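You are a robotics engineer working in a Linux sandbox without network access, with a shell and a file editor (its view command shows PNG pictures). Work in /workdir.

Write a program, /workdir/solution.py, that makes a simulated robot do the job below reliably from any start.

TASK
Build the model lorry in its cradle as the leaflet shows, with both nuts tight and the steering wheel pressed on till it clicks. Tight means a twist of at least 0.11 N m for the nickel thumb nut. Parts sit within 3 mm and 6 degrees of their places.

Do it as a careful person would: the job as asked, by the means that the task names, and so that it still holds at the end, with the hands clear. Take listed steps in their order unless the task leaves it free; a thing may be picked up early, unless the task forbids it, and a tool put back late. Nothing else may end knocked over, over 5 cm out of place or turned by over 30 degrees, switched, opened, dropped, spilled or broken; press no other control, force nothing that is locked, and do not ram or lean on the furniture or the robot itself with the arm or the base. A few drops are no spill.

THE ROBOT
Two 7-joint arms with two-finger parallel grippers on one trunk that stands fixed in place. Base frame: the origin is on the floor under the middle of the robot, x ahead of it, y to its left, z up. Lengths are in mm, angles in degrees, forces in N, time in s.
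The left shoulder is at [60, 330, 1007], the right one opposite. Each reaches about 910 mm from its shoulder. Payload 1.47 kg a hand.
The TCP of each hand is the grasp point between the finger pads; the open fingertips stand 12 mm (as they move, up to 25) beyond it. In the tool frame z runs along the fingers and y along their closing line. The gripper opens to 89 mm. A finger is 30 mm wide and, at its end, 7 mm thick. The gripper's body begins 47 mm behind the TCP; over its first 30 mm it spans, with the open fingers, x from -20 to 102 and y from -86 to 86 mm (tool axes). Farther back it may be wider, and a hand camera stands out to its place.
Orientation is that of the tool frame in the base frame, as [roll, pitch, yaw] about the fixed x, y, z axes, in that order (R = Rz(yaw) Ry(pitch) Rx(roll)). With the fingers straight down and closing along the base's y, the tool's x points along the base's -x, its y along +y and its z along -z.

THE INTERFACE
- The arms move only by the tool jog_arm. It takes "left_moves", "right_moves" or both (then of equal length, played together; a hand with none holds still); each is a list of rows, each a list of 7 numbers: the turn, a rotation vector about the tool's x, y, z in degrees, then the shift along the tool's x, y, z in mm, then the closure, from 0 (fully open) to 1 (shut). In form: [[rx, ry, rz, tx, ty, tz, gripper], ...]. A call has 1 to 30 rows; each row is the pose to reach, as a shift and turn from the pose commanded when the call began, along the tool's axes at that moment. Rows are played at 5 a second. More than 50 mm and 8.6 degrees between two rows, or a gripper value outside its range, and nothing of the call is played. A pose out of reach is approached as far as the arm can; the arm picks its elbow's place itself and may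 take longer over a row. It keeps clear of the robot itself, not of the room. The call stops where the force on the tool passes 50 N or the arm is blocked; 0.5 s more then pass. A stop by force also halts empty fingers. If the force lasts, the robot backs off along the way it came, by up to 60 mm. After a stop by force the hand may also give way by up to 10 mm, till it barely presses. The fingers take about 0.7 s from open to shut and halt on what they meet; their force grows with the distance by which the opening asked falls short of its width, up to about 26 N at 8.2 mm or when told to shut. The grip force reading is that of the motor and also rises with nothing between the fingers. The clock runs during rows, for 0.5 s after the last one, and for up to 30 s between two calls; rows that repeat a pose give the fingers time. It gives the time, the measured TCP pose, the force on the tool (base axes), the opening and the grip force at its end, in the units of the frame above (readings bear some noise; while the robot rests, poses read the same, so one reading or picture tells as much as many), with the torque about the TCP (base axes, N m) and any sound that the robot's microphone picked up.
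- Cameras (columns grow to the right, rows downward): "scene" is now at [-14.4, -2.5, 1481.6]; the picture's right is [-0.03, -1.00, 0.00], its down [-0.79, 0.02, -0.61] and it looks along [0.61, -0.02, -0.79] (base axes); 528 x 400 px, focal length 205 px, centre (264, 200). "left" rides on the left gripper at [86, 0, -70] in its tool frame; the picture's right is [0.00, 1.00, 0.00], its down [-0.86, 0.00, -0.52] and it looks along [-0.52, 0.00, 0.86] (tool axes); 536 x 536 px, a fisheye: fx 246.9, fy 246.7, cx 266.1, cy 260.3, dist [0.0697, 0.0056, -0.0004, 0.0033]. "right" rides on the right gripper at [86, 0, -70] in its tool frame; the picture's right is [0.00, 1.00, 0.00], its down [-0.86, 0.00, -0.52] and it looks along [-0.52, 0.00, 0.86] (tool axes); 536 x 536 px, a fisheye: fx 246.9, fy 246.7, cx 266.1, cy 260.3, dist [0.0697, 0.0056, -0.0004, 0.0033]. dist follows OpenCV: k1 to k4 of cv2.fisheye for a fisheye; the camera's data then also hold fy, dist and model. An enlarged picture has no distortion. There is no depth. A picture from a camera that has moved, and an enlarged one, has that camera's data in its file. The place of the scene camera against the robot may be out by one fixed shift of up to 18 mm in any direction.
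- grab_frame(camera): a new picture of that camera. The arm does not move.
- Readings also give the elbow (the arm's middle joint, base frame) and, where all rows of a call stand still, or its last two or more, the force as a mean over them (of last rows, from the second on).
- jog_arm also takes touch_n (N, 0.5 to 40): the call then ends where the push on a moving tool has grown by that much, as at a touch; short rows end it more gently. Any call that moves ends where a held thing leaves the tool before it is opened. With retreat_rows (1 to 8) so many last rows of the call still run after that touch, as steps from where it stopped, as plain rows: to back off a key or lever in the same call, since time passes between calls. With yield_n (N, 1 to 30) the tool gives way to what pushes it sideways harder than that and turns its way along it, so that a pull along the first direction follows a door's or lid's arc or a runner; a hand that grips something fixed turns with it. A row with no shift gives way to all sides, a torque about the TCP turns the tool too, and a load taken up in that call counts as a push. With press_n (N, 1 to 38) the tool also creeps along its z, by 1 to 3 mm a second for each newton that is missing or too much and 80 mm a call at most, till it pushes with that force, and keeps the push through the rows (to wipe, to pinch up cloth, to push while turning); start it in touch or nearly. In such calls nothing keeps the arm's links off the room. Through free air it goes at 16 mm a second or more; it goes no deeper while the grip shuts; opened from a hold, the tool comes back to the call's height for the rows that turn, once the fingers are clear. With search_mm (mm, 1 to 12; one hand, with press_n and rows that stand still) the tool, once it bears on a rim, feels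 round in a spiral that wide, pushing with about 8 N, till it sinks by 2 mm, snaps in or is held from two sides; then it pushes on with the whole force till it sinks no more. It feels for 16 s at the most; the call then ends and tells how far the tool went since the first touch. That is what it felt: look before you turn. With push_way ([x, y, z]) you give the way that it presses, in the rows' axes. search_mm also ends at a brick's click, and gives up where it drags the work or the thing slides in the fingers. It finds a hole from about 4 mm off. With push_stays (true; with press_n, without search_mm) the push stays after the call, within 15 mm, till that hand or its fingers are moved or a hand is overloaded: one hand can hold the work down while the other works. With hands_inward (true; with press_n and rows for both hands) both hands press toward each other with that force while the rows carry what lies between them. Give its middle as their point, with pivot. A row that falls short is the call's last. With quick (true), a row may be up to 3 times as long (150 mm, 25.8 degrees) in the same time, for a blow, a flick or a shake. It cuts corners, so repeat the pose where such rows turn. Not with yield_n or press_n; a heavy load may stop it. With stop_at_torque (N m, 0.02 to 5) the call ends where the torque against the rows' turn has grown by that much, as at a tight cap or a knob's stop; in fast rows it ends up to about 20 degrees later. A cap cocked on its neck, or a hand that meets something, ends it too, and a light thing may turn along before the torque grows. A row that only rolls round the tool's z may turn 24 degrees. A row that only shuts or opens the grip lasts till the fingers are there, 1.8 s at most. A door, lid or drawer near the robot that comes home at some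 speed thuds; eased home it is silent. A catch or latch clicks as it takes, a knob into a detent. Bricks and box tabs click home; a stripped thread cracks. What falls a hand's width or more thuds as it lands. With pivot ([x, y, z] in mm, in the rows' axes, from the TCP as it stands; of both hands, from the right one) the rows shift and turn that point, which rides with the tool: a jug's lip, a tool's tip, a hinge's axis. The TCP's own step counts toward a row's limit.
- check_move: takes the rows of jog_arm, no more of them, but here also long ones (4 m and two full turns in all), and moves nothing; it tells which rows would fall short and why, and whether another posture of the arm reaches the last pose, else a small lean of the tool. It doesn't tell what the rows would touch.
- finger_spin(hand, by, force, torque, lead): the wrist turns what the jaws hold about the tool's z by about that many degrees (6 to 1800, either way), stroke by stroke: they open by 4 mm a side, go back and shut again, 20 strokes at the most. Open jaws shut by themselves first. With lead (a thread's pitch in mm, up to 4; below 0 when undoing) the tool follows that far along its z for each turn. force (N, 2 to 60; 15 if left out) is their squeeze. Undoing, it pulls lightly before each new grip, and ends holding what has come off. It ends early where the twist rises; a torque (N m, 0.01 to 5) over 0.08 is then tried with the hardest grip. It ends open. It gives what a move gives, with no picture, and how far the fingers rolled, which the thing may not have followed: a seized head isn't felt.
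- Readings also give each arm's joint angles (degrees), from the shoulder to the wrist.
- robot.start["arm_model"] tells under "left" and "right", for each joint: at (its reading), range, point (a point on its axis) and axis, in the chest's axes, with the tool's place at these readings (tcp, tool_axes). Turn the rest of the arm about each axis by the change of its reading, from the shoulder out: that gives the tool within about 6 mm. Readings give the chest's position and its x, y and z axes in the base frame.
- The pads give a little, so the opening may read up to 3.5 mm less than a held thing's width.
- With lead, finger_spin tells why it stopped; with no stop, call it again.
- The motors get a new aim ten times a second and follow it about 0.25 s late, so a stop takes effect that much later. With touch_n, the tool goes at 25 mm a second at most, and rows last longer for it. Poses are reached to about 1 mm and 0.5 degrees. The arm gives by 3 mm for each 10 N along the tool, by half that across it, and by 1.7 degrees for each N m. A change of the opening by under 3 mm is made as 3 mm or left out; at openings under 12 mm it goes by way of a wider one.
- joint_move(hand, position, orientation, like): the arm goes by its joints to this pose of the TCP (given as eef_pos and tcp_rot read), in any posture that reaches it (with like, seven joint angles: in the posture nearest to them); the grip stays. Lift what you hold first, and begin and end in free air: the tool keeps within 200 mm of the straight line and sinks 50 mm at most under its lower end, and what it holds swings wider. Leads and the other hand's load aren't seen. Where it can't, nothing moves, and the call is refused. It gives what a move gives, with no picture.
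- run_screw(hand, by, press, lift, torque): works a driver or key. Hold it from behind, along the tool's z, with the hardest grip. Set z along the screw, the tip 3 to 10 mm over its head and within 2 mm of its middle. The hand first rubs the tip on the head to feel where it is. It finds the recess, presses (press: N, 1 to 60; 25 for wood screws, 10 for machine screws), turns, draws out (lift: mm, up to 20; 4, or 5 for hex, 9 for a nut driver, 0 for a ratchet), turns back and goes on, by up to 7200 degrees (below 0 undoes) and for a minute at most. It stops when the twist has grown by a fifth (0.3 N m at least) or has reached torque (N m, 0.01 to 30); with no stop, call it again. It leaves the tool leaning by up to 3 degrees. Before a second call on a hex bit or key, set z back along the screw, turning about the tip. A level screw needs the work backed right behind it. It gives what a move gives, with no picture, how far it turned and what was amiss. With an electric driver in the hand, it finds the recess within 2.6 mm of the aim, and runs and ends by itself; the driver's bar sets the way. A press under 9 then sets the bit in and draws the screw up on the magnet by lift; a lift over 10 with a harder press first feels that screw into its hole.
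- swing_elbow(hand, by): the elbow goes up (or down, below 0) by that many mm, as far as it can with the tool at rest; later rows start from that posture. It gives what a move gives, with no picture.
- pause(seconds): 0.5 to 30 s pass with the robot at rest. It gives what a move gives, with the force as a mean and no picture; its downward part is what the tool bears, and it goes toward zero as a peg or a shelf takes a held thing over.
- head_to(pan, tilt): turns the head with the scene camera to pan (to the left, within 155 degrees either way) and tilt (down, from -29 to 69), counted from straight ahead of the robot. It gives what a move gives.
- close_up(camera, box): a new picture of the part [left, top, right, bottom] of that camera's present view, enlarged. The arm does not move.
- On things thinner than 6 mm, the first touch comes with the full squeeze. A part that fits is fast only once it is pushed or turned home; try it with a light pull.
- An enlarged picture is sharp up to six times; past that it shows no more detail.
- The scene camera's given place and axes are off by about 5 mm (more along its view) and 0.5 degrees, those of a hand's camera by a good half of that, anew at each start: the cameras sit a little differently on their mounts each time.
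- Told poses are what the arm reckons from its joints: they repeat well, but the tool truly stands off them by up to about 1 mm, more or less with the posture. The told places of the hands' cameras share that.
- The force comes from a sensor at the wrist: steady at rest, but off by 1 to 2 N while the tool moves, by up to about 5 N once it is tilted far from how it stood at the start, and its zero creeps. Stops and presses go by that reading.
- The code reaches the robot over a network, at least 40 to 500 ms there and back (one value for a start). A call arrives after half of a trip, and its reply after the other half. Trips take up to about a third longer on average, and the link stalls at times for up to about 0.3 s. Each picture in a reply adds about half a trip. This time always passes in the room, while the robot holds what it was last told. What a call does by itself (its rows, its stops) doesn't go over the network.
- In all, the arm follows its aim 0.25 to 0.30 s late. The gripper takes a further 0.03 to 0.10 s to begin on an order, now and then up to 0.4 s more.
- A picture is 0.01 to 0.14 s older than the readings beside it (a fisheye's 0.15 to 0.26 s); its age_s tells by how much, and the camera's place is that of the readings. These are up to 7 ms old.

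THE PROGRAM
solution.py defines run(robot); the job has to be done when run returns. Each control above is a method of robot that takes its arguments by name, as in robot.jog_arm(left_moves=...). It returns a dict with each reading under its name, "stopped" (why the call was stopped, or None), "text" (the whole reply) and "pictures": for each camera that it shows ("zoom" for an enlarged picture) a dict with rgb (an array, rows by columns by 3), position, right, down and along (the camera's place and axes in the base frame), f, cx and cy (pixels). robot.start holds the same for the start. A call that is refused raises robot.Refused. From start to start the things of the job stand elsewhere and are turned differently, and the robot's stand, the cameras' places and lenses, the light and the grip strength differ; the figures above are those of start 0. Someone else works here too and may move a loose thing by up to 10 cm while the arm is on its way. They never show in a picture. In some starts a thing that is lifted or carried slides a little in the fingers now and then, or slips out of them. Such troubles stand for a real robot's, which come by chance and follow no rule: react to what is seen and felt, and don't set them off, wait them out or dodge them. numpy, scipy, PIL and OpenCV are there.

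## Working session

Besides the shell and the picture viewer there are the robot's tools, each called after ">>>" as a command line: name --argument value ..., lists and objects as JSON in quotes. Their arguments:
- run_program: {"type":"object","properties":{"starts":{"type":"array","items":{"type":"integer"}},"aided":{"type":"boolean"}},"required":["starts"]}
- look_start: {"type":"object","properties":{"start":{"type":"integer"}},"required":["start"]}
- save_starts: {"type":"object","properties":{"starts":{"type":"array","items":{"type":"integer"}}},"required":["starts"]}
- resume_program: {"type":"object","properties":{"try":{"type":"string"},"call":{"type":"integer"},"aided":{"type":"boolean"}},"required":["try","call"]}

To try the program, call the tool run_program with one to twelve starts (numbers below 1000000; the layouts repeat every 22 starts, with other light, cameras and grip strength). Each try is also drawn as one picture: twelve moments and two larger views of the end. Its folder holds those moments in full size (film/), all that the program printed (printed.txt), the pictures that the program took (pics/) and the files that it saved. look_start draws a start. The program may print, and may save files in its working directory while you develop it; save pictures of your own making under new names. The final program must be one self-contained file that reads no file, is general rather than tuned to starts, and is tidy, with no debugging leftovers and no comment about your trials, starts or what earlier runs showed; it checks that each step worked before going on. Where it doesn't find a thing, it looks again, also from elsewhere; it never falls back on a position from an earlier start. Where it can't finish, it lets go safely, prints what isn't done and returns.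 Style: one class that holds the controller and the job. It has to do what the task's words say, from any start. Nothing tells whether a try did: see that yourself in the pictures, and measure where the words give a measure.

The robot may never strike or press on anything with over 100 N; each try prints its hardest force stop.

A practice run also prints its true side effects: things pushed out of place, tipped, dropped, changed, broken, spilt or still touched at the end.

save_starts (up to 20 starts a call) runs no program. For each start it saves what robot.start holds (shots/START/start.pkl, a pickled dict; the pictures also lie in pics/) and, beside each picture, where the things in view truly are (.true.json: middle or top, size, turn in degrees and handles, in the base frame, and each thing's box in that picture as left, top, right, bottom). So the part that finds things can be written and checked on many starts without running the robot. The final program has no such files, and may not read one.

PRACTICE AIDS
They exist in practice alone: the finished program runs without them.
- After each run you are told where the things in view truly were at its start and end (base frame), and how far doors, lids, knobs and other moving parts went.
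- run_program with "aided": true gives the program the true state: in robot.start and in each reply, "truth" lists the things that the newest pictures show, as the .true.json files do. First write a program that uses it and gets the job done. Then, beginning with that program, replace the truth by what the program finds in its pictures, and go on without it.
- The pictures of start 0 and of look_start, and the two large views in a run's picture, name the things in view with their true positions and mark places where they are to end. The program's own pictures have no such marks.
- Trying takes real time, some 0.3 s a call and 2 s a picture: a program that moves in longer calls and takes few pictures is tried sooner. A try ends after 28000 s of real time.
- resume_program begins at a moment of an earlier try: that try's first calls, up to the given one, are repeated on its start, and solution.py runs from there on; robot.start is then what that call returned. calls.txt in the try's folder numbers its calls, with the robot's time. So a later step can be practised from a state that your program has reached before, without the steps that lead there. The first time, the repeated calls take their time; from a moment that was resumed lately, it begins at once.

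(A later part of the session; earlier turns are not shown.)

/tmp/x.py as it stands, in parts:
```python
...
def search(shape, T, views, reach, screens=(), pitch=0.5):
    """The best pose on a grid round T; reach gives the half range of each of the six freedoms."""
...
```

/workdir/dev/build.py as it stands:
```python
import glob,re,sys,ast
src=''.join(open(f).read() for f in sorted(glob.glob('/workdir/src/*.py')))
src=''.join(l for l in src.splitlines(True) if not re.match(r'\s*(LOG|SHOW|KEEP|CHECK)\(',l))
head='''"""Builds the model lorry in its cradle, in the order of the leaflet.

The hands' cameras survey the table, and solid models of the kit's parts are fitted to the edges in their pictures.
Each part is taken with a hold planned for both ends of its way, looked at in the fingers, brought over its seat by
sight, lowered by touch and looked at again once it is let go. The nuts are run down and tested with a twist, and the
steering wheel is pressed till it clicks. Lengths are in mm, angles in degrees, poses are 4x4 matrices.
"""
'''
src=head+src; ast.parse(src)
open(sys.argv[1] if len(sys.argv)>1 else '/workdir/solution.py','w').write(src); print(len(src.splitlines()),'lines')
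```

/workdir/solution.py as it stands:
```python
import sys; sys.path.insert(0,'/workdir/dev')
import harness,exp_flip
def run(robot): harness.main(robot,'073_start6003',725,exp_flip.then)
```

```bash
cd /workdir; python3 dev/build.py; cp solution.py dev/fallback_078.py; python3 -m py_compile solution.py; grep -nE "LOG|SHOW|KEEP|CHECK|truth|open\(|import " solution.py; awk 'length>120' solution.py | wc -l; python3 -m pyflakes solution.py 2>&1 | head; python3 dev/ev.py 077_start6003 | grep -vE "^[0-9]+ (sits|placed|refit|down|grasp|kept)" | cut -c1-150 | head -70
```

```text
2442 lines
8:import itertools
9:from types import SimpleNamespace
11:import cv2
12:import numpy as np
13:from numpy.lib.stride_tricks import sliding_window_view
14:from scipy.ndimage import center_of_mass, gaussian_filter, maximum_filter
15:from scipy.optimize import least_squares
16:from scipy.spatial import ConvexHull, cKDTree
17:from scipy.spatial.transform import Rotation
0
python3.13: No module named pyflakes
726 REACH row 1 (row 1: joint 6 at its end (1 is at the shoulder); short by 29.0 mm and 0.0 degr
0 plan steering wheel (left, c14.5 w8, tip, [6.01, -0, -9.12], [-1.76, 70, 0], [-135, -20, 0], goal 3 room 20.0) (+118)
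726 727 joint_move REFUSED it found no way there; nothing moved
726 728 joint_move REFUSED it found no way there; nothing moved
726 729 joint_move REFUSED it found no way there; nothing moved
730 joint_move
730 731 joint_move REFUSED it found no way there; nothing moved
732 joint_move
733 joint_move
734 joint_move
737 REACH row 1'}

737 unwinding [38 -5 1 106 0 79 0]
738 joint_move
748 search steering wheel [[533.25, 0.57, 747.42]]
759 locate steering wheel 0.86 [532.95 0.46 740.72] 180.0
759 plan steering wheel (left, c14.9 w8, tip, [6.01, -0, -9.12], [-19.73, 70, 0], [90, -20, 0], goal 0 room 18.0) (+119)
762 plan steering wheel (left, c14.5 w8, tip, [6.01, -0, -9.12], [-19.74, 70, 0], [90, -20, 0], goal 0 room 18.6) 
772 SETBACK the steering wheel slipped out of the fingers
775 search steering wheel []
784 locate steering wheel 0.89 [434.26 105.27 740.72] 180.0
787 plan steering wheel (left, c14.6 w8, tip, [6.01, -0, -9.12], [8.5, 70, 0], [-135, -20, 0], goal 3 room 20.0) (+119)
795 REACH row 2 (row 2: the arm would meet the robot's body; short by 6.0 mm and 1.0 degrees)", 
790 plan steering wheel (left, c14.5 w8, tip, [6.01, -0, -9.12], [8.5, 70, 0], [-135, -20, 0], goal 3 room 20.0) 
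797 SETBACK the fingers met something beside the steering wheel
802 joint_move
803 joint_move
806 REACH row 1', 'hardest press of base, trunk or arm so far': '48 N'}

806 unwinding [29 -5 2 106 0 79 -0]
807 joint_move
809 search steering wheel [[434.58, 105.03, 747.42]]
818 locate steering wheel 0.86 [434.49 105.39 740.72] 180.0
821 plan steering wheel (right, c15.5 w8, tip, [6.01, -0, -9.12], [108.63, 70, -0], [90, -20, 0], goal 0 room 15.8) (+119)
827 plan steering wheel (right, c14.5 w8, tip, [6.01, -0, -9.12], [108.64, 70, -0], [90, -20, 0], goal 0 room 15.7) 
835 REACH row 12 (row 12: joint 1 at its end (1 is at the shoulder); short by 5.0 mm and 7.0 deg
838 REACH row 1', 'hardest press of base, trunk or arm so far': '48 N'}

838 unwinding [115 -11 -64 105 -10 80 8]
839 joint_move
850 search steering wheel [[414.08, 129.03, 747.42], [413.87, 129.2, 750.16]]
859 locate steering wheel 0.88 [413.7 128.96 747.42] 0.0
862 plan steering wheel (left, c8.7 w19, tip, [-4, 0, 2.1], [-29.6, 0, -0], [-45.29, -0, 0], goal 0 room 20.0) 
865 plan steering wheel (left, c8.7 w19, tip, [-4, 0, 2.1], [-29.6, 0, -0], [-45.29, -0, 0], goal 0 room 20.0) 
896 touch [0.12 -0.3 1.83]
897 press 16 snap [1.82 -1.4 0.63]
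899 plan cab (left, c2.0 w48, tip, [0, 0, 51], [96.64, -0, 0], [-45.3, -0, 0], goal 0 room 18.6) 
902 plan cab (left, c1.8 w48, tip, [0, 0, 51], [96.63, 0, 0], [-45.3, -0, 0], goal 0 room 18.8) 
911 SETBACK the cab slipped out of the fingers
914 search cab [[655.59, 257.43, 749.55], [656.03, 19.89, 825.74], [553.38, 133.54, 824.97]]
923 locate cab 0.13 [671.04 317.68 762.41] 90.0
932 locate cab 0.12 [632.26 50.31 805.07] 92.2
941 locate cab 0.1 [612.56 80.38 833.04] 174.06
950 locate cab 0.42 [645.83 261.04 763.57] 90.0
959 locate cab 0.14 [674.26 312.21 765.13] 82.88
962 search cab [[654.22, 259.65, 749.93], [642.07, 12.45, 803.11], [890.84, 299.43, 748.69]]
965 search cab [[660.69, 20.85, 816.16], [477.29, -93.67, 749.79], [659.06, 102.91, 749.39]]
968 search cab [[655.23, 252.94, 749.22], [721.7, 411.96, 749.26], [680.36, 449.59, 749.53]]
971 search cab []
976 search cab [[972.68, -27.06, 749.25]]
979 search cab [[641.78, -177.78, 1050.87]]
988 locate cab 0.09 [1011.51 -18.08 763.57] 90.0
997 locate cab 0.06 [589.55 -243.74 755.05] 91.45
1008 locate cab 0.09 [627.02 50.42 809.38] 90.0
1019 locate cab 0.05 [392.91 -158.88 767.77] 88.13
1030 locate cab 0.05 [751.89 398.74 788.52] 162.22
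1039 locate cab 0.08 [844.21 348.4 760.86] 12.73
1048 locate cab 0.09 [631.01 39.2 825.7] 89.65
1057 locate cab 0.08 [724.07 417.3 763.57] 90.0
1057 SETBACK no cab was found
```

>>> run_program --starts '[7000,7001,7002,7003,7004,7005,7006,7007,7008,7009,7010,7011]'

```text
start 7000: the program ran to its end; ended at 1451 s after 891 calls; force stops 0; side effects: none; picture: runs/078_start7000/film.png
truly, at the start (base frame, mm): wheel set middle [339.0, -76.0, 759.0], turned 7.0 degrees; wheel set middle [261.0, -131.0, 759.0], turned -99.0 degrees; wheel set middle [265.0, -198.0, 759.0], turned -84.0 degrees; lorry chassis middle [278.0, -350.0, 767.0], turned -72.0 degrees; brass radiator middle [422.0, -24.0, 757.0], turned -73.0 degrees; teal bonnet middle [430.0, -181.0, 755.0], turned 175.0 degrees; red seat middle [553.0, -304.0, 753.0], turned -4.0 degrees; cream cab middle [446.0, -79.0, 769.0], turned 109.0 degrees; teal cab roof middle [523.0, -187.0, 747.0], turned 53.0 degrees; load bed middle [326.0, -585.0, 753.0], turned -105.0 degrees; side board middle [421.0, -578.0, 758.0], turned -90.0 degrees; side board middle [457.0, -578.0, 758.0], turned -90.0 degrees; end board middle [493.0, -578.0, 758.0], turned -90.0 degrees; end board middle [529.0, -577.0, 758.0], turned -90.0 degrees; steering wheel middle [280.0, -56.0, 744.0], turned -153.0 degrees; nickel thumb nut middle [435.0, -708.0, 745.0], turned -137.0 degrees
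truly, at the end (base frame, mm): wheel set middle [433.0, -380.0, 769.0], turned -90.0 degrees; wheel set middle [433.0, -286.0, 769.0], turned -90.0 degrees; wheel set middle [433.0, -423.0, 769.0], turned -90.0 degrees; lorry chassis middle [433.0, -354.0, 789.0], turned -90.0 degrees; brass radiator middle [433.0, -259.0, 802.0], turned -90.0 degrees; teal bonnet middle [433.0, -284.0, 800.0], turned 90.0 degrees; red seat middle [434.0, -335.0, 798.0], turned -90.0 degrees; cream cab middle [434.0, -325.0, 808.0], turned -90.0 degrees; teal cab roof middle [434.0, -326.0, 838.0], turned 90.0 degrees; load bed middle [433.0, -402.0, 798.0], turned 90.0 degrees; side board middle [407.0, -402.0, 809.0], turned -90.0 degrees; side board middle [459.0, -403.0, 809.0], turned -90.0 degrees; end board middle [433.0, -350.0, 809.0], turned 0.0 degrees; end board middle [433.0, -455.0, 809.0], turned 180.0 degrees; steering wheel middle [433.0, -316.0, 812.0], turned -3.0 degrees; nickel thumb nut middle [433.0, -376.0, 800.0], turned 7.0 degrees
Setback: the fingers missed the nut.
Setback: the side board slipped out of the fingers.
Setback: the seat slipped out of the fingers.
The lorry is built.

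start 7001: the program ran to its end; ended at 1087 s after 582 calls; force stops 0; side effects: none; picture: runs/078_start7001/film.png
truly, at the start (base frame, mm): wheel set middle [411.0, -92.0, 759.0], turned -84.0 degrees; wheel set middle [281.0, -92.0, 759.0], turned -97.0 degrees; wheel set middle [315.0, -186.0, 759.0], turned -67.0 degrees; lorry chassis middle [298.0, -337.0, 767.0], turned -90.0 degrees; brass radiator middle [237.0, -159.0, 757.0], turned 176.0 degrees; teal bonnet middle [558.0, -267.0, 755.0], turned -38.0 degrees; red seat middle [231.0, -348.0, 753.0], turned 135.0 degrees; cream cab middle [578.0, -78.0, 769.0], turned -141.0 degrees; teal cab roof middle [523.0, -192.0, 747.0], turned -92.0 degrees; load bed middle [324.0, -583.0, 753.0], turned -118.0 degrees; side board middle [426.0, -591.0, 758.0], turned -72.0 degrees; side board middle [461.0, -580.0, 758.0], turned -72.0 degrees; end board middle [495.0, -568.0, 758.0], turned -72.0 degrees; end board middle [529.0, -557.0, 758.0], turned -72.0 degrees; steering wheel middle [365.0, -33.0, 744.0], turned -117.0 degrees; nickel thumb nut middle [384.0, -717.0, 745.0], turned 180.0 degrees
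truly, at the end (base frame, mm): wheel set middle [433.0, -381.0, 769.0], turned -90.0 degrees; wheel set middle [433.0, -287.0, 769.0], turned -90.0 degrees; wheel set middle [432.0, -424.0, 769.0], turned -90.0 degrees; lorry chassis middle [433.0, -355.0, 789.0], turned -90.0 degrees; brass radiator middle [434.0, -260.0, 802.0], turned -90.0 degrees; teal bonnet middle [434.0, -285.0, 800.0], turned 90.0 degrees; red seat middle [433.0, -336.0, 798.0], turned -91.0 degrees; cream cab middle [434.0, -325.0, 808.0], turned -90.0 degrees; teal cab roof middle [434.0, -326.0, 838.0], turned -90.0 degrees; load bed middle [433.0, -403.0, 798.0], turned -90.0 degrees; side board middle [459.0, -403.0, 809.0], turned -90.0 degrees; side board middle [407.0, -402.0, 809.0], turned -90.0 degrees; end board middle [434.0, -455.0, 809.0], turned 0.0 degrees; end board middle [433.0, -351.0, 809.0], turned 0.0 degrees; steering wheel middle [433.0, -317.0, 812.0], turned 59.0 degrees; nickel thumb nut middle [433.0, -377.0, 800.0], turned -16.0 degrees
Setback: the nut slipped out of the fingers.
The lorry is built.

start 7002: the program ran to its end; ended at 1154 s after 596 calls; force stops 0; side effects: none; picture: runs/078_start7002/film.png
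truly, at the start (base frame, mm): wheel set middle [490.0, 214.0, 759.0], turned 95.0 degrees; wheel set middle [577.0, 287.0, 759.0], turned -13.0 degrees; wheel set middle [502.0, 43.0, 759.0], turned -49.0 degrees; lorry chassis middle [703.0, 88.0, 768.0], turned -56.0 degrees; brass radiator middle [594.0, 176.0, 757.0], turned -72.0 degrees; teal bonnet middle [540.0, -169.0, 755.0], turned -50.0 degrees; red seat middle [665.0, 282.0, 753.0], turned 41.0 degrees; cream cab middle [734.0, 245.0, 769.0], turned 155.0 degrees; teal cab roof middle [827.0, 262.0, 747.0], turned -23.0 degrees; load bed middle [532.0, -324.0, 753.0], turned -138.0 degrees; side board middle [631.0, -206.0, 758.0], turned -96.0 degrees; side board middle [667.0, -209.0, 758.0], turned -96.0 degrees; end board middle [703.0, -213.0, 758.0], turned -96.0 degrees; end board middle [739.0, -217.0, 758.0], turned -96.0 degrees; steering wheel middle [718.0, -98.0, 744.0], turned 37.0 degrees; nickel thumb nut middle [809.0, -69.0, 745.0], turned -119.0 degrees
truly, at the end (base frame, mm): wheel set middle [633.0, -31.0, 769.0], turned 90.0 degrees; wheel set middle [633.0, 63.0, 769.0], turned -90.0 degrees; wheel set middle [633.0, -74.0, 769.0], turned -90.0 degrees; lorry chassis middle [633.0, -5.0, 789.0], turned -90.0 degrees; brass radiator middle [634.0, 90.0, 802.0], turned -90.0 degrees; teal bonnet middle [634.0, 65.0, 800.0], turned -90.0 degrees; red seat middle [633.0, 14.0, 798.0], turned -90.0 degrees; cream cab middle [634.0, 25.0, 808.0], turned 90.0 degrees; teal cab roof middle [635.0, 25.0, 838.0], turned -90.0 degrees; load bed middle [633.0, -53.0, 798.0], turned -89.0 degrees; side board middle [607.0, -53.0, 809.0], turned 91.0 degrees; side board middle [659.0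, -53.0, 809.0], turned 90.0 degrees; end board middle [633.0, -1.0, 809.0], turned 1.0 degrees; end board middle [634.0, -104.0, 809.0], turned -179.0 degrees; steering wheel middle [634.0, 33.0, 812.0], turned 157.0 degrees; nickel thumb nut middle [633.0, -79.0, 800.0], turned -47.0 degrees
Setback: the load bed is not where it was.
The lorry is built.

start 7003: the program ran to its end; ended at 968 s after 556 calls; force stops 0; side effects: none; picture: runs/078_start7003/film.png
truly, at the start (base frame, mm): wheel set middle [353.0, 255.0, 759.0], turned 128.0 degrees; wheel set middle [306.0, 188.0, 759.0], turned -129.0 degrees; wheel set middle [491.0, 334.0, 759.0], turned -63.0 degrees; lorry chassis middle [518.0, 41.0, 767.0], turned -46.0 degrees; brass radiator middle [495.0, 127.0, 757.0], turned -135.0 degrees; teal bonnet middle [455.0, 189.0, 755.0], turned -41.0 degrees; red seat middle [395.0, 165.0, 753.0], turned -96.0 degrees; cream cab middle [623.0, 307.0, 769.0], turned -172.0 degrees; teal cab roof middle [769.0, 189.0, 747.0], turned -52.0 degrees; load bed middle [698.0, -134.0, 753.0], turned -8.0 degrees; side board middle [789.0, -1.0, 758.0], turned -44.0 degrees; side board middle [814.0, 25.0, 758.0], turned -44.0 degrees; end board middle [839.0, 51.0, 758.0], turned -44.0 degrees; end board middle [863.0, 77.0, 758.0], turned -44.0 degrees; steering wheel middle [528.0, 222.0, 744.0], turned -168.0 degrees; nickel thumb nut middle [529.0, -57.0, 745.0], turned 92.0 degrees
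truly, at the end (base frame, mm): wheel set middle [645.0, 108.0, 769.0], turned 135.0 degrees; wheel set middle [676.0, 77.0, 769.0], turned -45.0 degrees; wheel set middle [578.0, 174.0, 769.0], turned -45.0 degrees; lorry chassis middle [627.0, 126.0, 789.0], turned -44.0 degrees; brass radiator middle [558.0, 192.0, 802.0], turned -44.0 degrees; teal bonnet middle [576.0, 175.0, 800.0], turned -44.0 degrees; red seat middle [613.0, 139.0, 798.0], turned -45.0 degrees; cream cab middle [605.0, 147.0, 808.0], turned 136.0 degrees; teal cab roof middle [604.0, 147.0, 838.0], turned 136.0 degrees; load bed middle [661.0, 93.0, 798.0], turned -44.0 degrees; side board middle [643.0, 74.0, 809.0], turned -44.0 degrees; side board middle [679.0, 111.0, 809.0], turned -44.0 degrees; end board middle [699.0, 56.0, 809.0], turned 46.0 degrees; end board middle [623.0, 128.0, 809.0], turned 46.0 degrees; steering wheel middle [599.0, 152.0, 812.0], turned 12.0 degrees; nickel thumb nut middle [642.0, 110.0, 800.0], turned -159.0 degrees
Setback: the cab is not where it was.
The lorry is built.

start 7004: the program ran to its end; ended at 1122 s after 606 calls; force stops 0; side effects: none; picture: runs/078_start7004/film.png
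truly, at the start (base frame, mm): wheel set middle [326.0, 271.0, 759.0], turned -119.0 degrees; wheel set middle [771.0, 276.0, 759.0], turned 124.0 degrees; wheel set middle [601.0, 199.0, 759.0], turned 95.0 degrees; lorry chassis middle [330.0, -21.0, 767.0], turned -102.0 degrees; brass radiator middle [373.0, 144.0, 757.0], turned 4.0 degrees; teal bonnet middle [469.0, 209.0, 755.0], turned 16.0 degrees; red seat middle [602.0, 109.0, 753.0], turned -87.0 degrees; cream cab middle [620.0, -10.0, 769.0], turned 71.0 degrees; teal cab roof middle [479.0, 290.0, 747.0], turned 162.0 degrees; load bed middle [354.0, -246.0, 753.0], turned -164.0 degrees; side board middle [482.0, -187.0, 758.0], turned -91.0 degrees; side board middle [518.0, -188.0, 758.0], turned -91.0 degrees; end board middle [554.0, -189.0, 758.0], turned -91.0 degrees; end board middle [590.0, -190.0, 758.0], turned -91.0 degrees; steering wheel middle [312.0, 177.0, 744.0], turned 77.0 degrees; nickel thumb nut middle [482.0, -95.0, 745.0], turned 57.0 degrees
truly, at the end (base frame, mm): wheel set middle [483.0, 112.0, 769.0], turned 90.0 degrees; wheel set middle [482.0, -25.0, 769.0], turned 90.0 degrees; wheel set middle [482.0, 18.0, 769.0], turned 90.0 degrees; lorry chassis middle [483.0, 44.0, 789.0], turned -90.0 degrees; brass radiator middle [484.0, 139.0, 802.0], turned -90.0 degrees; teal bonnet middle [484.0, 114.0, 800.0], turned -90.0 degrees; red seat middle [484.0, 63.0, 798.0], turned -90.0 degrees; cream cab middle [484.0, 74.0, 808.0], turned -90.0 degrees; teal cab roof middle [483.0, 74.0, 838.0], turned 90.0 degrees; load bed middle [483.0, -5.0, 798.0], turned -90.0 degrees; side board middle [458.0, -5.0, 809.0], turned -90.0 degrees; side board middle [509.0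, -4.0, 809.0], turned -90.0 degrees; end board middle [484.0, -57.0, 809.0], turned 1.0 degrees; end board middle [483.0, 47.0, 809.0], turned -179.0 degrees; steering wheel middle [484.0, 82.0, 812.0], turned 77.0 degrees; nickel thumb nut middle [483.0, 22.0, 800.0], turned -96.0 degrees
Setback: the bonnet slipped out of the fingers.
The lorry is built.

start 7005: the program ran to its end; ended at 1124 s after 552 calls; force stops 0; side effects: none; picture: runs/078_start7005/film.png
truly, at the start (base frame, mm): wheel set middle [329.0, -51.0, 759.0], turned -93.0 degrees; wheel set middle [263.0, -189.0, 759.0], turned 4.0 degrees; wheel set middle [529.0, -299.0, 759.0], turned -94.0 degrees; lorry chassis middle [307.0, -411.0, 767.0], turned 45.0 degrees; brass radiator middle [305.0, -251.0, 757.0], turned 96.0 degrees; teal bonnet middle [373.0, -152.0, 755.0], turned -87.0 degrees; red seat middle [508.0, -174.0, 753.0], turned 113.0 degrees; cream cab middle [584.0, -104.0, 769.0], turned 130.0 degrees; teal cab roof middle [517.0, -378.0, 747.0], turned 174.0 degrees; load bed middle [287.0, -608.0, 753.0], turned 53.0 degrees; side board middle [415.0, -573.0, 758.0], turned -90.0 degrees; side board middle [451.0, -573.0, 758.0], turned -90.0 degrees; end board middle [487.0, -573.0, 758.0], turned -90.0 degrees; end board middle [523.0, -573.0, 758.0], turned -90.0 degrees; steering wheel middle [547.0, -483.0, 744.0], turned -124.0 degrees; nickel thumb nut middle [573.0, -677.0, 745.0], turned 71.0 degrees
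truly, at the end (base frame, mm): wheel set middle [433.0, -380.0, 769.0], turned -90.0 degrees; wheel set middle [433.0, -424.0, 769.0], turned -90.0 degrees; wheel set middle [432.0, -286.0, 769.0], turned -90.0 degrees; lorry chassis middle [433.0, -355.0, 789.0], turned -89.0 degrees; brass radiator middle [432.0, -260.0, 802.0], turned 91.0 degrees; teal bonnet middle [433.0, -285.0, 800.0], turned 90.0 degrees; red seat middle [433.0, -336.0, 798.0], turned -90.0 degrees; cream cab middle [433.0, -324.0, 808.0], turned -90.0 degrees; teal cab roof middle [433.0, -323.0, 838.0], turned 90.0 degrees; load bed middle [434.0, -403.0, 798.0], turned -89.0 degrees; side board middle [408.0, -402.0, 809.0], turned -90.0 degrees; side board middle [460.0, -402.0, 809.0], turned -89.0 degrees; end board middle [434.0, -350.0, 809.0], turned 1.0 degrees; end board middle [435.0, -455.0, 809.0], turned -180.0 degrees; steering wheel middle [433.0, -317.0, 812.0], turned 41.0 degrees; nickel thumb nut middle [434.0, -429.0, 800.0], turned 132.0 degrees
Setback: the nut is not where it was.
The lorry is built.

start 7006: the program ran to its end; ended at 912 s after 546 calls; force stops 0; side effects: none; picture: runs/078_start7006/film.png
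truly, at the start (base frame, mm): wheel set middle [310.0, -19.0, 759.0], turned -130.0 degrees; wheel set middle [322.0, -94.0, 759.0], turned -85.0 degrees; wheel set middle [302.0, -236.0, 759.0], turned -90.0 degrees; lorry chassis middle [287.0, -381.0, 767.0], turned -109.0 degrees; brass radiator middle [522.0, -74.0, 757.0], turned -143.0 degrees; teal bonnet middle [467.0, -145.0, 755.0], turned 57.0 degrees; red seat middle [424.0, -41.0, 753.0], turned 87.0 degrees; cream cab middle [562.0, -380.0, 769.0], turned -178.0 degrees; teal cab roof middle [537.0, -258.0, 747.0], turned 89.0 degrees; load bed middle [296.0, -659.0, 753.0], turned 166.0 degrees; side board middle [445.0, -576.0, 758.0], turned -78.0 degrees; side board middle [480.0, -568.0, 758.0], turned -78.0 degrees; end board middle [515.0, -561.0, 758.0], turned -78.0 degrees; end board middle [551.0, -554.0, 758.0], turned -78.0 degrees; steering wheel middle [250.0, -98.0, 744.0], turned -47.0 degrees; nickel thumb nut middle [571.0, -317.0, 745.0], turned -18.0 degrees
truly, at the end (base frame, mm): wheel set middle [433.0, -331.0, 769.0], turned -90.0 degrees; wheel set middle [433.0, -237.0, 769.0], turned -90.0 degrees; wheel set middle [433.0, -374.0, 769.0], turned -90.0 degrees; lorry chassis middle [433.0, -305.0, 789.0], turned -90.0 degrees; brass radiator middle [433.0, -210.0, 802.0], turned -90.0 degrees; teal bonnet middle [433.0, -235.0, 800.0], turned -90.0 degrees; red seat middle [434.0, -285.0, 798.0], turned -90.0 degrees; cream cab middle [434.0, -275.0, 808.0], turned -90.0 degrees; teal cab roof middle [434.0, -275.0, 838.0], turned 90.0 degrees; load bed middle [433.0, -353.0, 798.0], turned 90.0 degrees; side board middle [407.0, -353.0, 809.0], turned -90.0 degrees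; side board middle [459.0, -353.0, 809.0], turned -90.0 degrees; end board middle [433.0, -301.0, 809.0], turned 0.0 degrees; end board middle [433.0, -405.0, 809.0], turned 0.0 degrees; steering wheel middle [433.0, -267.0, 812.0], turned -47.0 degrees; nickel thumb nut middle [433.0, -379.0, 800.0], turned -64.0 degrees
The lorry is built.

start 7007: the program ran to its end; ended at 1166 s after 630 calls; force stops 0; side effects: none; picture: runs/078_start7007/film.png
truly, at the start (base frame, mm): wheel set middle [464.0, -105.0, 759.0], turned 47.0 degrees; wheel set middle [416.0, -258.0, 759.0], turned -102.0 degrees; wheel set middle [334.0, -481.0, 759.0], turned -167.0 degrees; lorry chassis middle [402.0, -405.0, 767.0], turned -90.0 degrees; brass radiator middle [656.0, -123.0, 757.0], turned -107.0 degrees; teal bonnet middle [662.0, -185.0, 755.0], turned 149.0 degrees; red seat middle [451.0, -497.0, 753.0], turned -173.0 degrees; cream cab middle [562.0, -186.0, 769.0], turned 45.0 degrees; teal cab roof middle [363.0, -165.0, 747.0], turned -107.0 degrees; load bed middle [407.0, -598.0, 753.0], turned 15.0 degrees; side board middle [537.0, -692.0, 758.0], turned -79.0 degrees; side board middle [573.0, -686.0, 758.0], turned -79.0 degrees; end board middle [608.0, -679.0, 758.0], turned -79.0 degrees; end board middle [643.0, -672.0, 758.0], turned -79.0 degrees; steering wheel middle [619.0, -470.0, 744.0], turned 16.0 degrees; nickel thumb nut middle [615.0, -517.0, 745.0], turned 136.0 degrees
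truly, at the end (base frame, mm): wheel set middle [533.0, -337.0, 769.0], turned 90.0 degrees; wheel set middle [533.0, -431.0, 769.0], turned -90.0 degrees; wheel set middle [533.0, -475.0, 769.0], turned -90.0 degrees; lorry chassis middle [533.0, -405.0, 789.0], turned -90.0 degrees; brass radiator middle [532.0, -311.0, 802.0], turned 90.0 degrees; teal bonnet middle [532.0, -335.0, 800.0], turned 90.0 degrees; red seat middle [533.0, -386.0, 798.0], turned -90.0 degrees; cream cab middle [533.0, -375.0, 808.0], turned -89.0 degrees; teal cab roof middle [533.0, -376.0, 838.0], turned -89.0 degrees; load bed middle [533.0, -453.0, 798.0], turned 91.0 degrees; side board middle [559.0, -453.0, 809.0], turned -89.0 degrees; side board middle [507.0, -453.0, 809.0], turned 91.0 degrees; end board middle [532.0, -401.0, 809.0], turned -179.0 degrees; end board middle [534.0, -505.0, 809.0], turned 1.0 degrees; steering wheel middle [533.0, -367.0, 812.0], turned 104.0 degrees; nickel thumb nut middle [533.0, -427.0, 800.0], turned 31.0 degrees
Setback: the bonnet slipped out of the fingers.
Setback: the cab slipped out of the fingers.
Setback: the cab slipped out of the fingers.
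The lorry is built.

start 7008: the program ran to its end; ended at 1033 s after 568 calls; force stops 0; side effects: none; picture: runs/078_start7008/film.png
truly, at the start (base frame, mm): wheel set middle [360.0, 33.0, 759.0], turned -158.0 degrees; wheel set middle [495.0, 72.0, 759.0], turned -42.0 degrees; wheel set middle [433.0, 89.0, 759.0], turned -130.0 degrees; lorry chassis middle [486.0, -80.0, 767.0], turned -45.0 degrees; brass radiator middle [584.0, -79.0, 757.0], turned -67.0 degrees; teal bonnet middle [726.0, 56.0, 755.0], turned 63.0 degrees; red seat middle [606.0, 179.0, 753.0], turned 33.0 degrees; cream cab middle [578.0, 333.0, 769.0], turned 102.0 degrees; teal cab roof middle [542.0, 218.0, 747.0], turned -131.0 degrees; load bed middle [734.0, -256.0, 753.0], turned -71.0 degrees; side board middle [782.0, -149.0, 758.0], turned -47.0 degrees; side board middle [808.0, -124.0, 758.0], turned -47.0 degrees; end board middle [835.0, -99.0, 758.0], turned -47.0 degrees; end board middle [861.0, -75.0, 758.0], turned -47.0 degrees; steering wheel middle [676.0, 140.0, 744.0], turned -20.0 degrees; nickel thumb nut middle [641.0, -133.0, 745.0], turned 142.0 degrees
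truly, at the end (base frame, mm): wheel set middle [646.0, -35.0, 769.0], turned -45.0 degrees; wheel set middle [676.0, -66.0, 769.0], turned -45.0 degrees; wheel set middle [580.0, 31.0, 769.0], turned -45.0 degrees; lorry chassis middle [628.0, -18.0, 789.0], turned -45.0 degrees; brass radiator middle [561.0, 50.0, 802.0], turned -45.0 degrees; teal bonnet middle [578.0, 32.0, 800.0], turned -45.0 degrees; red seat middle [614.0, -4.0, 798.0], turned -45.0 degrees; cream cab middle [607.0, 3.0, 808.0], turned -45.0 degrees; teal cab roof middle [607.0, 3.0, 838.0], turned -44.0 degrees; load bed middle [662.0, -52.0, 798.0], turned 136.0 degrees; side board middle [680.0, -33.0, 809.0], turned -44.0 degrees; side board middle [644.0, -70.0, 809.0], turned -45.0 degrees; end board middle [624.0, -15.0, 809.0], turned -134.0 degrees; end board middle [699.0, -88.0, 809.0], turned -134.0 degrees; steering wheel middle [601.0, 9.0, 812.0], turned 55.0 degrees; nickel thumb nut middle [680.0, -70.0, 800.0], turned 160.0 degrees
The lorry is built.

start 7009: the program ran to its end; ended at 1190 s after 564 calls; force stops 0; side effects: none; picture: runs/078_start7009/film.png
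truly, at the start (base frame, mm): wheel set middle [488.0, -102.0, 759.0], turned 1.0 degrees; wheel set middle [272.0, -120.0, 759.0], turned -88.0 degrees; wheel set middle [529.0, -337.0, 759.0], turned -165.0 degrees; lorry chassis middle [288.0, -378.0, 767.0], turned 68.0 degrees; brass radiator middle [430.0, -188.0, 757.0], turned -33.0 degrees; teal bonnet middle [363.0, -88.0, 755.0], turned -106.0 degrees; red seat middle [488.0, -192.0, 753.0], turned -30.0 degrees; cream cab middle [622.0, -71.0, 769.0], turned -8.0 degrees; teal cab roof middle [305.0, -198.0, 747.0], turned 41.0 degrees; load bed middle [343.0, -565.0, 753.0], turned 77.0 degrees; side board middle [434.0, -574.0, 758.0], turned -93.0 degrees; side board middle [470.0, -577.0, 758.0], turned -93.0 degrees; end board middle [506.0, -579.0, 758.0], turned -93.0 degrees; end board middle [542.0, -581.0, 758.0], turned -93.0 degrees; steering wheel middle [553.0, -213.0, 744.0], turned -7.0 degrees; nickel thumb nut middle [597.0, -589.0, 745.0], turned -18.0 degrees
truly, at the end (base frame, mm): wheel set middle [433.0, -424.0, 769.0], turned -90.0 degrees; wheel set middle [433.0, -381.0, 769.0], turned -90.0 degrees; wheel set middle [432.0, -287.0, 769.0], turned -90.0 degrees; lorry chassis middle [433.0, -355.0, 789.0], turned -89.0 degrees; brass radiator middle [432.0, -260.0, 802.0], turned -89.0 degrees; teal bonnet middle [432.0, -285.0, 800.0], turned 91.0 degrees; red seat middle [433.0, -336.0, 798.0], turned -89.0 degrees; cream cab middle [433.0, -325.0, 808.0], turned -89.0 degrees; teal cab roof middle [434.0, -325.0, 838.0], turned 91.0 degrees; load bed middle [433.0, -403.0, 798.0], turned -89.0 degrees; side board middle [407.0, -404.0, 809.0], turned -89.0 degrees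; side board middle [460.0, -403.0, 809.0], turned -89.0 degrees; end board middle [432.0, -351.0, 809.0], turned -179.0 degrees; end board middle [434.0, -455.0, 809.0], turned -179.0 degrees; steering wheel middle [433.0, -317.0, 812.0], turned 114.0 degrees; nickel thumb nut middle [434.0, -429.0, 800.0], turned 118.0 degrees
Setback: the fingers met something beside the chassis.
The lorry is built.

start 7010: the program ran to its end; ended at 1201 s after 580 calls; force stops 0; side effects: none; picture: runs/078_start7010/film.png
truly, at the start (base frame, mm): wheel set middle [309.0, -120.0, 759.0], turned -96.0 degrees; wheel set middle [439.0, -184.0, 759.0], turned 119.0 degrees; wheel set middle [270.0, -208.0, 759.0], turned -83.0 degrees; lorry chassis middle [320.0, -363.0, 767.0], turned -87.0 degrees; brass radiator middle [595.0, -185.0, 757.0], turned 94.0 degrees; teal bonnet middle [534.0, -266.0, 755.0], turned 153.0 degrees; red seat middle [363.0, -194.0, 753.0], turned 54.0 degrees; cream cab middle [392.0, -71.0, 769.0], turned 7.0 degrees; teal cab roof middle [533.0, -373.0, 747.0], turned -42.0 degrees; load bed middle [345.0, -618.0, 753.0], turned 103.0 degrees; side board middle [451.0, -572.0, 758.0], turned -69.0 degrees; side board middle [485.0, -559.0, 758.0], turned -69.0 degrees; end board middle [518.0, -546.0, 758.0], turned -69.0 degrees; end board middle [552.0, -533.0, 758.0], turned -69.0 degrees; steering wheel middle [562.0, -59.0, 744.0], turned -176.0 degrees; nickel thumb nut middle [333.0, -500.0, 745.0], turned 101.0 degrees
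truly, at the end (base frame, mm): wheel set middle [433.0, -286.0, 769.0], turned -90.0 degrees; wheel set middle [433.0, -380.0, 769.0], turned 90.0 degrees; wheel set middle [433.0, -423.0, 769.0], turned -90.0 degrees; lorry chassis middle [434.0, -354.0, 789.0], turned -90.0 degrees; brass radiator middle [433.0, -259.0, 802.0], turned 90.0 degrees; teal bonnet middle [434.0, -283.0, 800.0], turned 90.0 degrees; red seat middle [434.0, -334.0, 798.0], turned -90.0 degrees; cream cab middle [433.0, -324.0, 808.0], turned 90.0 degrees; teal cab roof middle [433.0, -324.0, 838.0], turned -89.0 degrees; load bed middle [434.0, -401.0, 798.0], turned -90.0 degrees; side board middle [408.0, -401.0, 809.0], turned -90.0 degrees; side board middle [460.0, -401.0, 809.0], turned -90.0 degrees; end board middle [433.0, -454.0, 809.0], turned 0.0 degrees; end board middle [433.0, -349.0, 809.0], turned 0.0 degrees; steering wheel middle [434.0, -316.0, 812.0], turned -10.0 degrees; nickel thumb nut middle [434.0, -376.0, 800.0], turned -110.0 degrees
Setback: the fingers missed the load bed.
The lorry is built.

start 7011: the program ran to its end; ended at 1011 s after 549 calls; force stops 0; side effects: none; picture: runs/078_start7011/film.png
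truly, at the start (base frame, mm): wheel set middle [360.0, 145.0, 759.0], turned -16.0 degrees; wheel set middle [291.0, 273.0, 759.0], turned 95.0 degrees; wheel set middle [370.0, -102.0, 759.0], turned 22.0 degrees; lorry chassis middle [280.0, 3.0, 767.0], turned -83.0 degrees; brass radiator middle [528.0, 190.0, 757.0], turned -17.0 degrees; teal bonnet middle [456.0, 267.0, 755.0], turned 176.0 degrees; red seat middle [531.0, 251.0, 753.0], turned 162.0 degrees; cream cab middle [479.0, 171.0, 769.0], turned -174.0 degrees; teal cab roof middle [544.0, -72.0, 747.0], turned 5.0 degrees; load bed middle [318.0, -227.0, 753.0], turned 15.0 degrees; side board middle [416.0, -225.0, 758.0], turned -88.0 degrees; side board middle [452.0, -224.0, 758.0], turned -88.0 degrees; end board middle [488.0, -222.0, 758.0], turned -88.0 degrees; end board middle [524.0, -221.0, 758.0], turned -88.0 degrees; steering wheel middle [566.0, 96.0, 744.0], turned -61.0 degrees; nickel thumb nut middle [614.0, -277.0, 745.0], turned 58.0 degrees
truly, at the end (base frame, mm): wheel set middle [433.0, 64.0, 769.0], turned -90.0 degrees; wheel set middle [433.0, -30.0, 769.0], turned 90.0 degrees; wheel set middle [433.0, -73.0, 769.0], turned 90.0 degrees; lorry chassis middle [433.0, -4.0, 789.0], turned -90.0 degrees; brass radiator middle [433.0, 91.0, 802.0], turned 91.0 degrees; teal bonnet middle [433.0, 66.0, 800.0], turned 91.0 degrees; red seat middle [433.0, 15.0, 798.0], turned -90.0 degrees; cream cab middle [433.0, 27.0, 808.0], turned 91.0 degrees; teal cab roof middle [433.0, 27.0, 838.0], turned -89.0 degrees; load bed middle [434.0, -52.0, 798.0], turned 91.0 degrees; side board middle [407.0, -53.0, 809.0], turned -89.0 degrees; side board middle [460.0, -51.0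, 809.0], turned 91.0 degrees; end board middle [433.0, 0.0, 809.0], turned -179.0 degrees; end board middle [435.0, -104.0, 809.0], turned 1.0 degrees; steering wheel middle [433.0, 34.0, 812.0], turned 119.0 degrees; nickel thumb nut middle [434.0, -78.0, 800.0], turned -58.0 degrees
The lorry is built.
```

```bash
cd /workdir; ls runs/078_start7000 runs/078_start7000/film; cat runs/078_start7000/printed.txt | head; ls runs/078_start7000/pics | tail -4; cmp solution.py runs/078_start7000/solution.py && echo same
```

```text
runs/078_start7000:
calls.txt
film
film.png
pics
printed.txt
solution.py

runs/078_start7000/film:
00_0s.png
01_41s.png
02_94s.png
03_149s.png
04_247s.png
05_344s.png
06_524s.png
07_727s.png
08_899s.png
09_1051s.png
10_1298s.png
11_1451s.png
Setback: the fingers missed the nut.
Setback: the side board slipped out of the fingers.
Setback: the seat slipped out of the fingers.
The lorry is built.
943_zoom.json
943_zoom.png
949_zoom.json
949_zoom.png
same
```

View /workdir/runs/078_start7000/film.png

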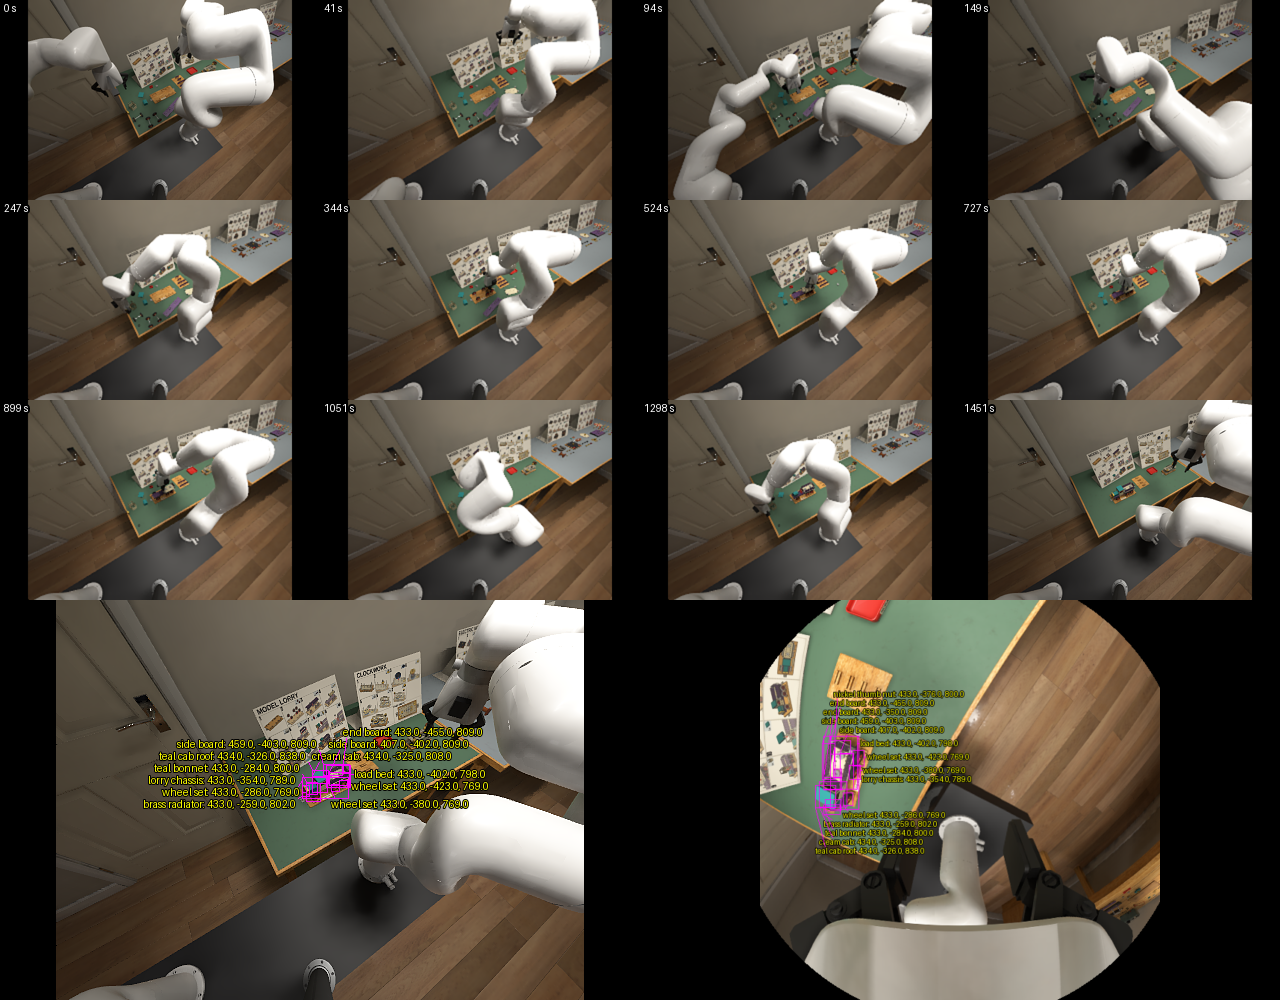

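```bash
cd /workdir; cat > /tmp/v.py <<'E'
import numpy as np
# order: w w w chassis radiator bonnet seat cab roof bed side side end end steering nut
D={
7000:"433,-380,769,-90 433,-286,769,-90 433,-423,769,-90 433,-354,789,-90 433,-259,802,-90 433,-284,800,90 434,-335,798,-90 434,-325,808,-90 434,-326,838,90 433,-402,798,90 407,-402,809,-90 459,-403,809,-90 433,-350,809,0 433,-455,809,180 433,-316,812,-3 433,-376,800,7",
7001:"433,-381,769,-90 433,-287,769,-90 432,-424,769,-90 433,-355,789,-90 434,-260,802,-90 434,-285,800,90 433,-336,798,-91 434,-325,808,-90 434,-326,838,-90 433,-403,798,-90 459,-403,809,-90 407,-402,809,-90 434,-455,809,0 433,-351,809,0 433,-317,812,59 433,-377,800,-16",
7002:"633,-31,769,90 633,63,769,-90 633,-74,769,-90 633,-5,789,-90 634,90,802,-90 634,65,800,-90 633,14,798,-90 634,25,808,90 635,25,838,-90 633,-53,798,-89 607,-53,809,91 659,-53,809,90 633,-1,809,1 634,-104,809,-179 634,33,812,157 633,-79,800,-47",
7003:"645,108,769,135 676,77,769,-45 578,174,769,-45 627,126,789,-44 558,192,802,-44 576,175,800,-44 613,139,798,-45 605,147,808,136 604,147,838,136 661,93,798,-44 643,74,809,-44 679,111,809,-44 699,56,809,46 623,128,809,46 599,152,812,12 642,110,800,-159",
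7004:"483,112,769,90 482,-25,769,90 482,18,769,90 483,44,789,-90 484,139,802,-90 484,114,800,-90 484,63,798,-90 484,74,808,-90 483,74,838,90 483,-5,798,-90 458,-5,809,-90 509,-4,809,-90 484,-57,809,1 483,47,809,-179 484,82,812,77 483,22,800,-96",
7005:"433,-380,769,-90 433,-424,769,-90 432,-286,769,-90 433,-355,789,-89 432,-260,802,91 433,-285,800,90 433,-336,798,-90 433,-324,808,-90 433,-323,838,90 434,-403,798,-89 408,-402,809,-90 460,-402,809,-89 434,-350,809,1 435,-455,809,-180 433,-317,812,41 434,-429,800,132",
7006:"433,-331,769,-90 433,-237,769,-90 433,-374,769,-90 433,-305,789,-90 433,-210,802,-90 433,-235,800,-90 434,-285,798,-90 434,-275,808,-90 434,-275,838,90 433,-353,798,90 407,-353,809,-90 459,-353,809,-90 433,-301,809,0 433,-405,809,0 433,-267,812,-47 433,-379,800,-64",
7007:"533,-337,769,90 533,-431,769,-90 533,-475,769,-90 533,-405,789,-90 532,-311,802,90 532,-335,800,90 533,-386,798,-90 533,-375,808,-89 533,-376,838,-89 533,-453,798,91 559,-453,809,-89 507,-453,809,91 532,-401,809,-179 534,-505,809,1 533,-367,812,104 533,-427,800,31",
7008:"646,-35,769,-45 676,-66,769,-45 580,31,769,-45 628,-18,789,-45 561,50,802,-45 578,32,800,-45 614,-4,798,-45 607,3,808,-45 607,3,838,-44 662,-52,798,136 680,-33,809,-44 644,-70,809,-45 624,-15,809,-134 699,-88,809,-134 601,9,812,55 680,-70,800,160",
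7009:"433,-424,769,-90 433,-381,769,-90 432,-287,769,-90 433,-355,789,-89 432,-260,802,-89 432,-285,800,91 433,-336,798,-89 433,-325,808,-89 434,-325,838,91 433,-403,798,-89 407,-404,809,-89 460,-403,809,-89 432,-351,809,-179 434,-455,809,-179 433,-317,812,114 434,-429,800,118",
7010:"433,-286,769,-90 433,-380,769,90 433,-423,769,-90 434,-354,789,-90 433,-259,802,90 434,-283,800,90 434,-334,798,-90 433,-324,808,90 433,-324,838,-89 434,-401,798,-90 408,-401,809,-90 460,-401,809,-90 433,-454,809,0 433,-349,809,0 434,-316,812,-10 434,-376,800,-110",
7011:"433,64,769,-90 433,-30,769,90 433,-73,769,90 433,-4,789,-90 433,91,802,91 433,66,800,91 433,15,798,-90 433,27,808,91 433,27,838,-89 434,-52,798,91 407,-53,809,-89 460,-51,809,91 433,0,809,-179 435,-104,809,1 433,34,812,119 434,-78,800,-58"}
W=[(68,0),(-26,0),(-69,0)]
N=[('wheels',W,769)]*3+[('chassis',[(0,0)],789),('radiator',[(95,0)],802),('bonnet',[(70,0)],800),('seat',[(19,0)],798),('cab',[(29.9,0)],808),('roof',[(29.9,0)],838),('bed',[(-48,0)],798)]+[('side',[(-48,26.2),(-48,-26.2)],809)]*2+[('end',[(4.15,0),(-100.15,0)],809)]*2+[('steering',[(38,0)],811.5),('nut',[(-74,0),(-22,0)],800)]
for s,t in D.items():
    P=np.array([[float(x) for x in p.split(',')] for p in t.split()]); c=P[3]; a=np.radians(c[3]+180); R=np.array([[np.cos(a),np.sin(a)],[-np.sin(a),np.cos(a)]])
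    r=[(min(np.linalg.norm(R@(p[:2]-c[:2])-q) for q in pl),abs(p[2]-z),0 if n in('steering','nut') else abs((p[3]-c[3]+45)%90-45),n) for p,(n,pl,z) in zip(P,N)]
    print(s,'worst aside %.1f (%s)'%(max(r)[0],max(r)[3]),'z %.1f'%max(x[1] for x in r),'turn %.0f'%max(x[2] for x in r))
E
python3 /tmp/v.py
cat > /tmp/m.py <<'E'
import glob,re,cv2,numpy as np,json
ims=[]
for s in range(7000,7012):
    fs=sorted(glob.glob(f'/workdir/runs/078_start{s}/pics/*_zoom.png'),key=lambda f:int(re.search(r'/(\d+)_zoom',f)[1]))
    im=cv2.resize(cv2.imread(fs[-1]),(400,400)); cv2.putText(im,str(s),(4,20),0,.7,(0,255,255),2); ims.append(im)
cv2.imwrite('/workdir/m1.png',np.vstack([np.hstack(ims[i:i+4]) for i in (0,4,8)]))
E
python3 /tmp/m.py
```

```text
7000 worst aside 2.1 (roof) z 0.5 turn 0
7001 worst aside 1.3 (roof) z 0.5 turn 1
7002 worst aside 2.0 (roof) z 0.5 turn 1
7003 worst aside 1.5 (roof) z 0.5 turn 1
7004 worst aside 1.6 (side) z 0.5 turn 1
7005 worst aside 2.2 (roof) z 0.5 turn 1
7006 worst aside 1.4 (seat) z 0.5 turn 0
7007 worst aside 1.4 (radiator) z 0.5 turn 1
7008 worst aside 1.4 (wheels) z 0.5 turn 1
7009 worst aside 1.5 (roof) z 0.5 turn 1
7010 worst aside 1.3 (end) z 0.5 turn 1
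7011 worst aside 2.0 (end) z 0.5 turn 1
```

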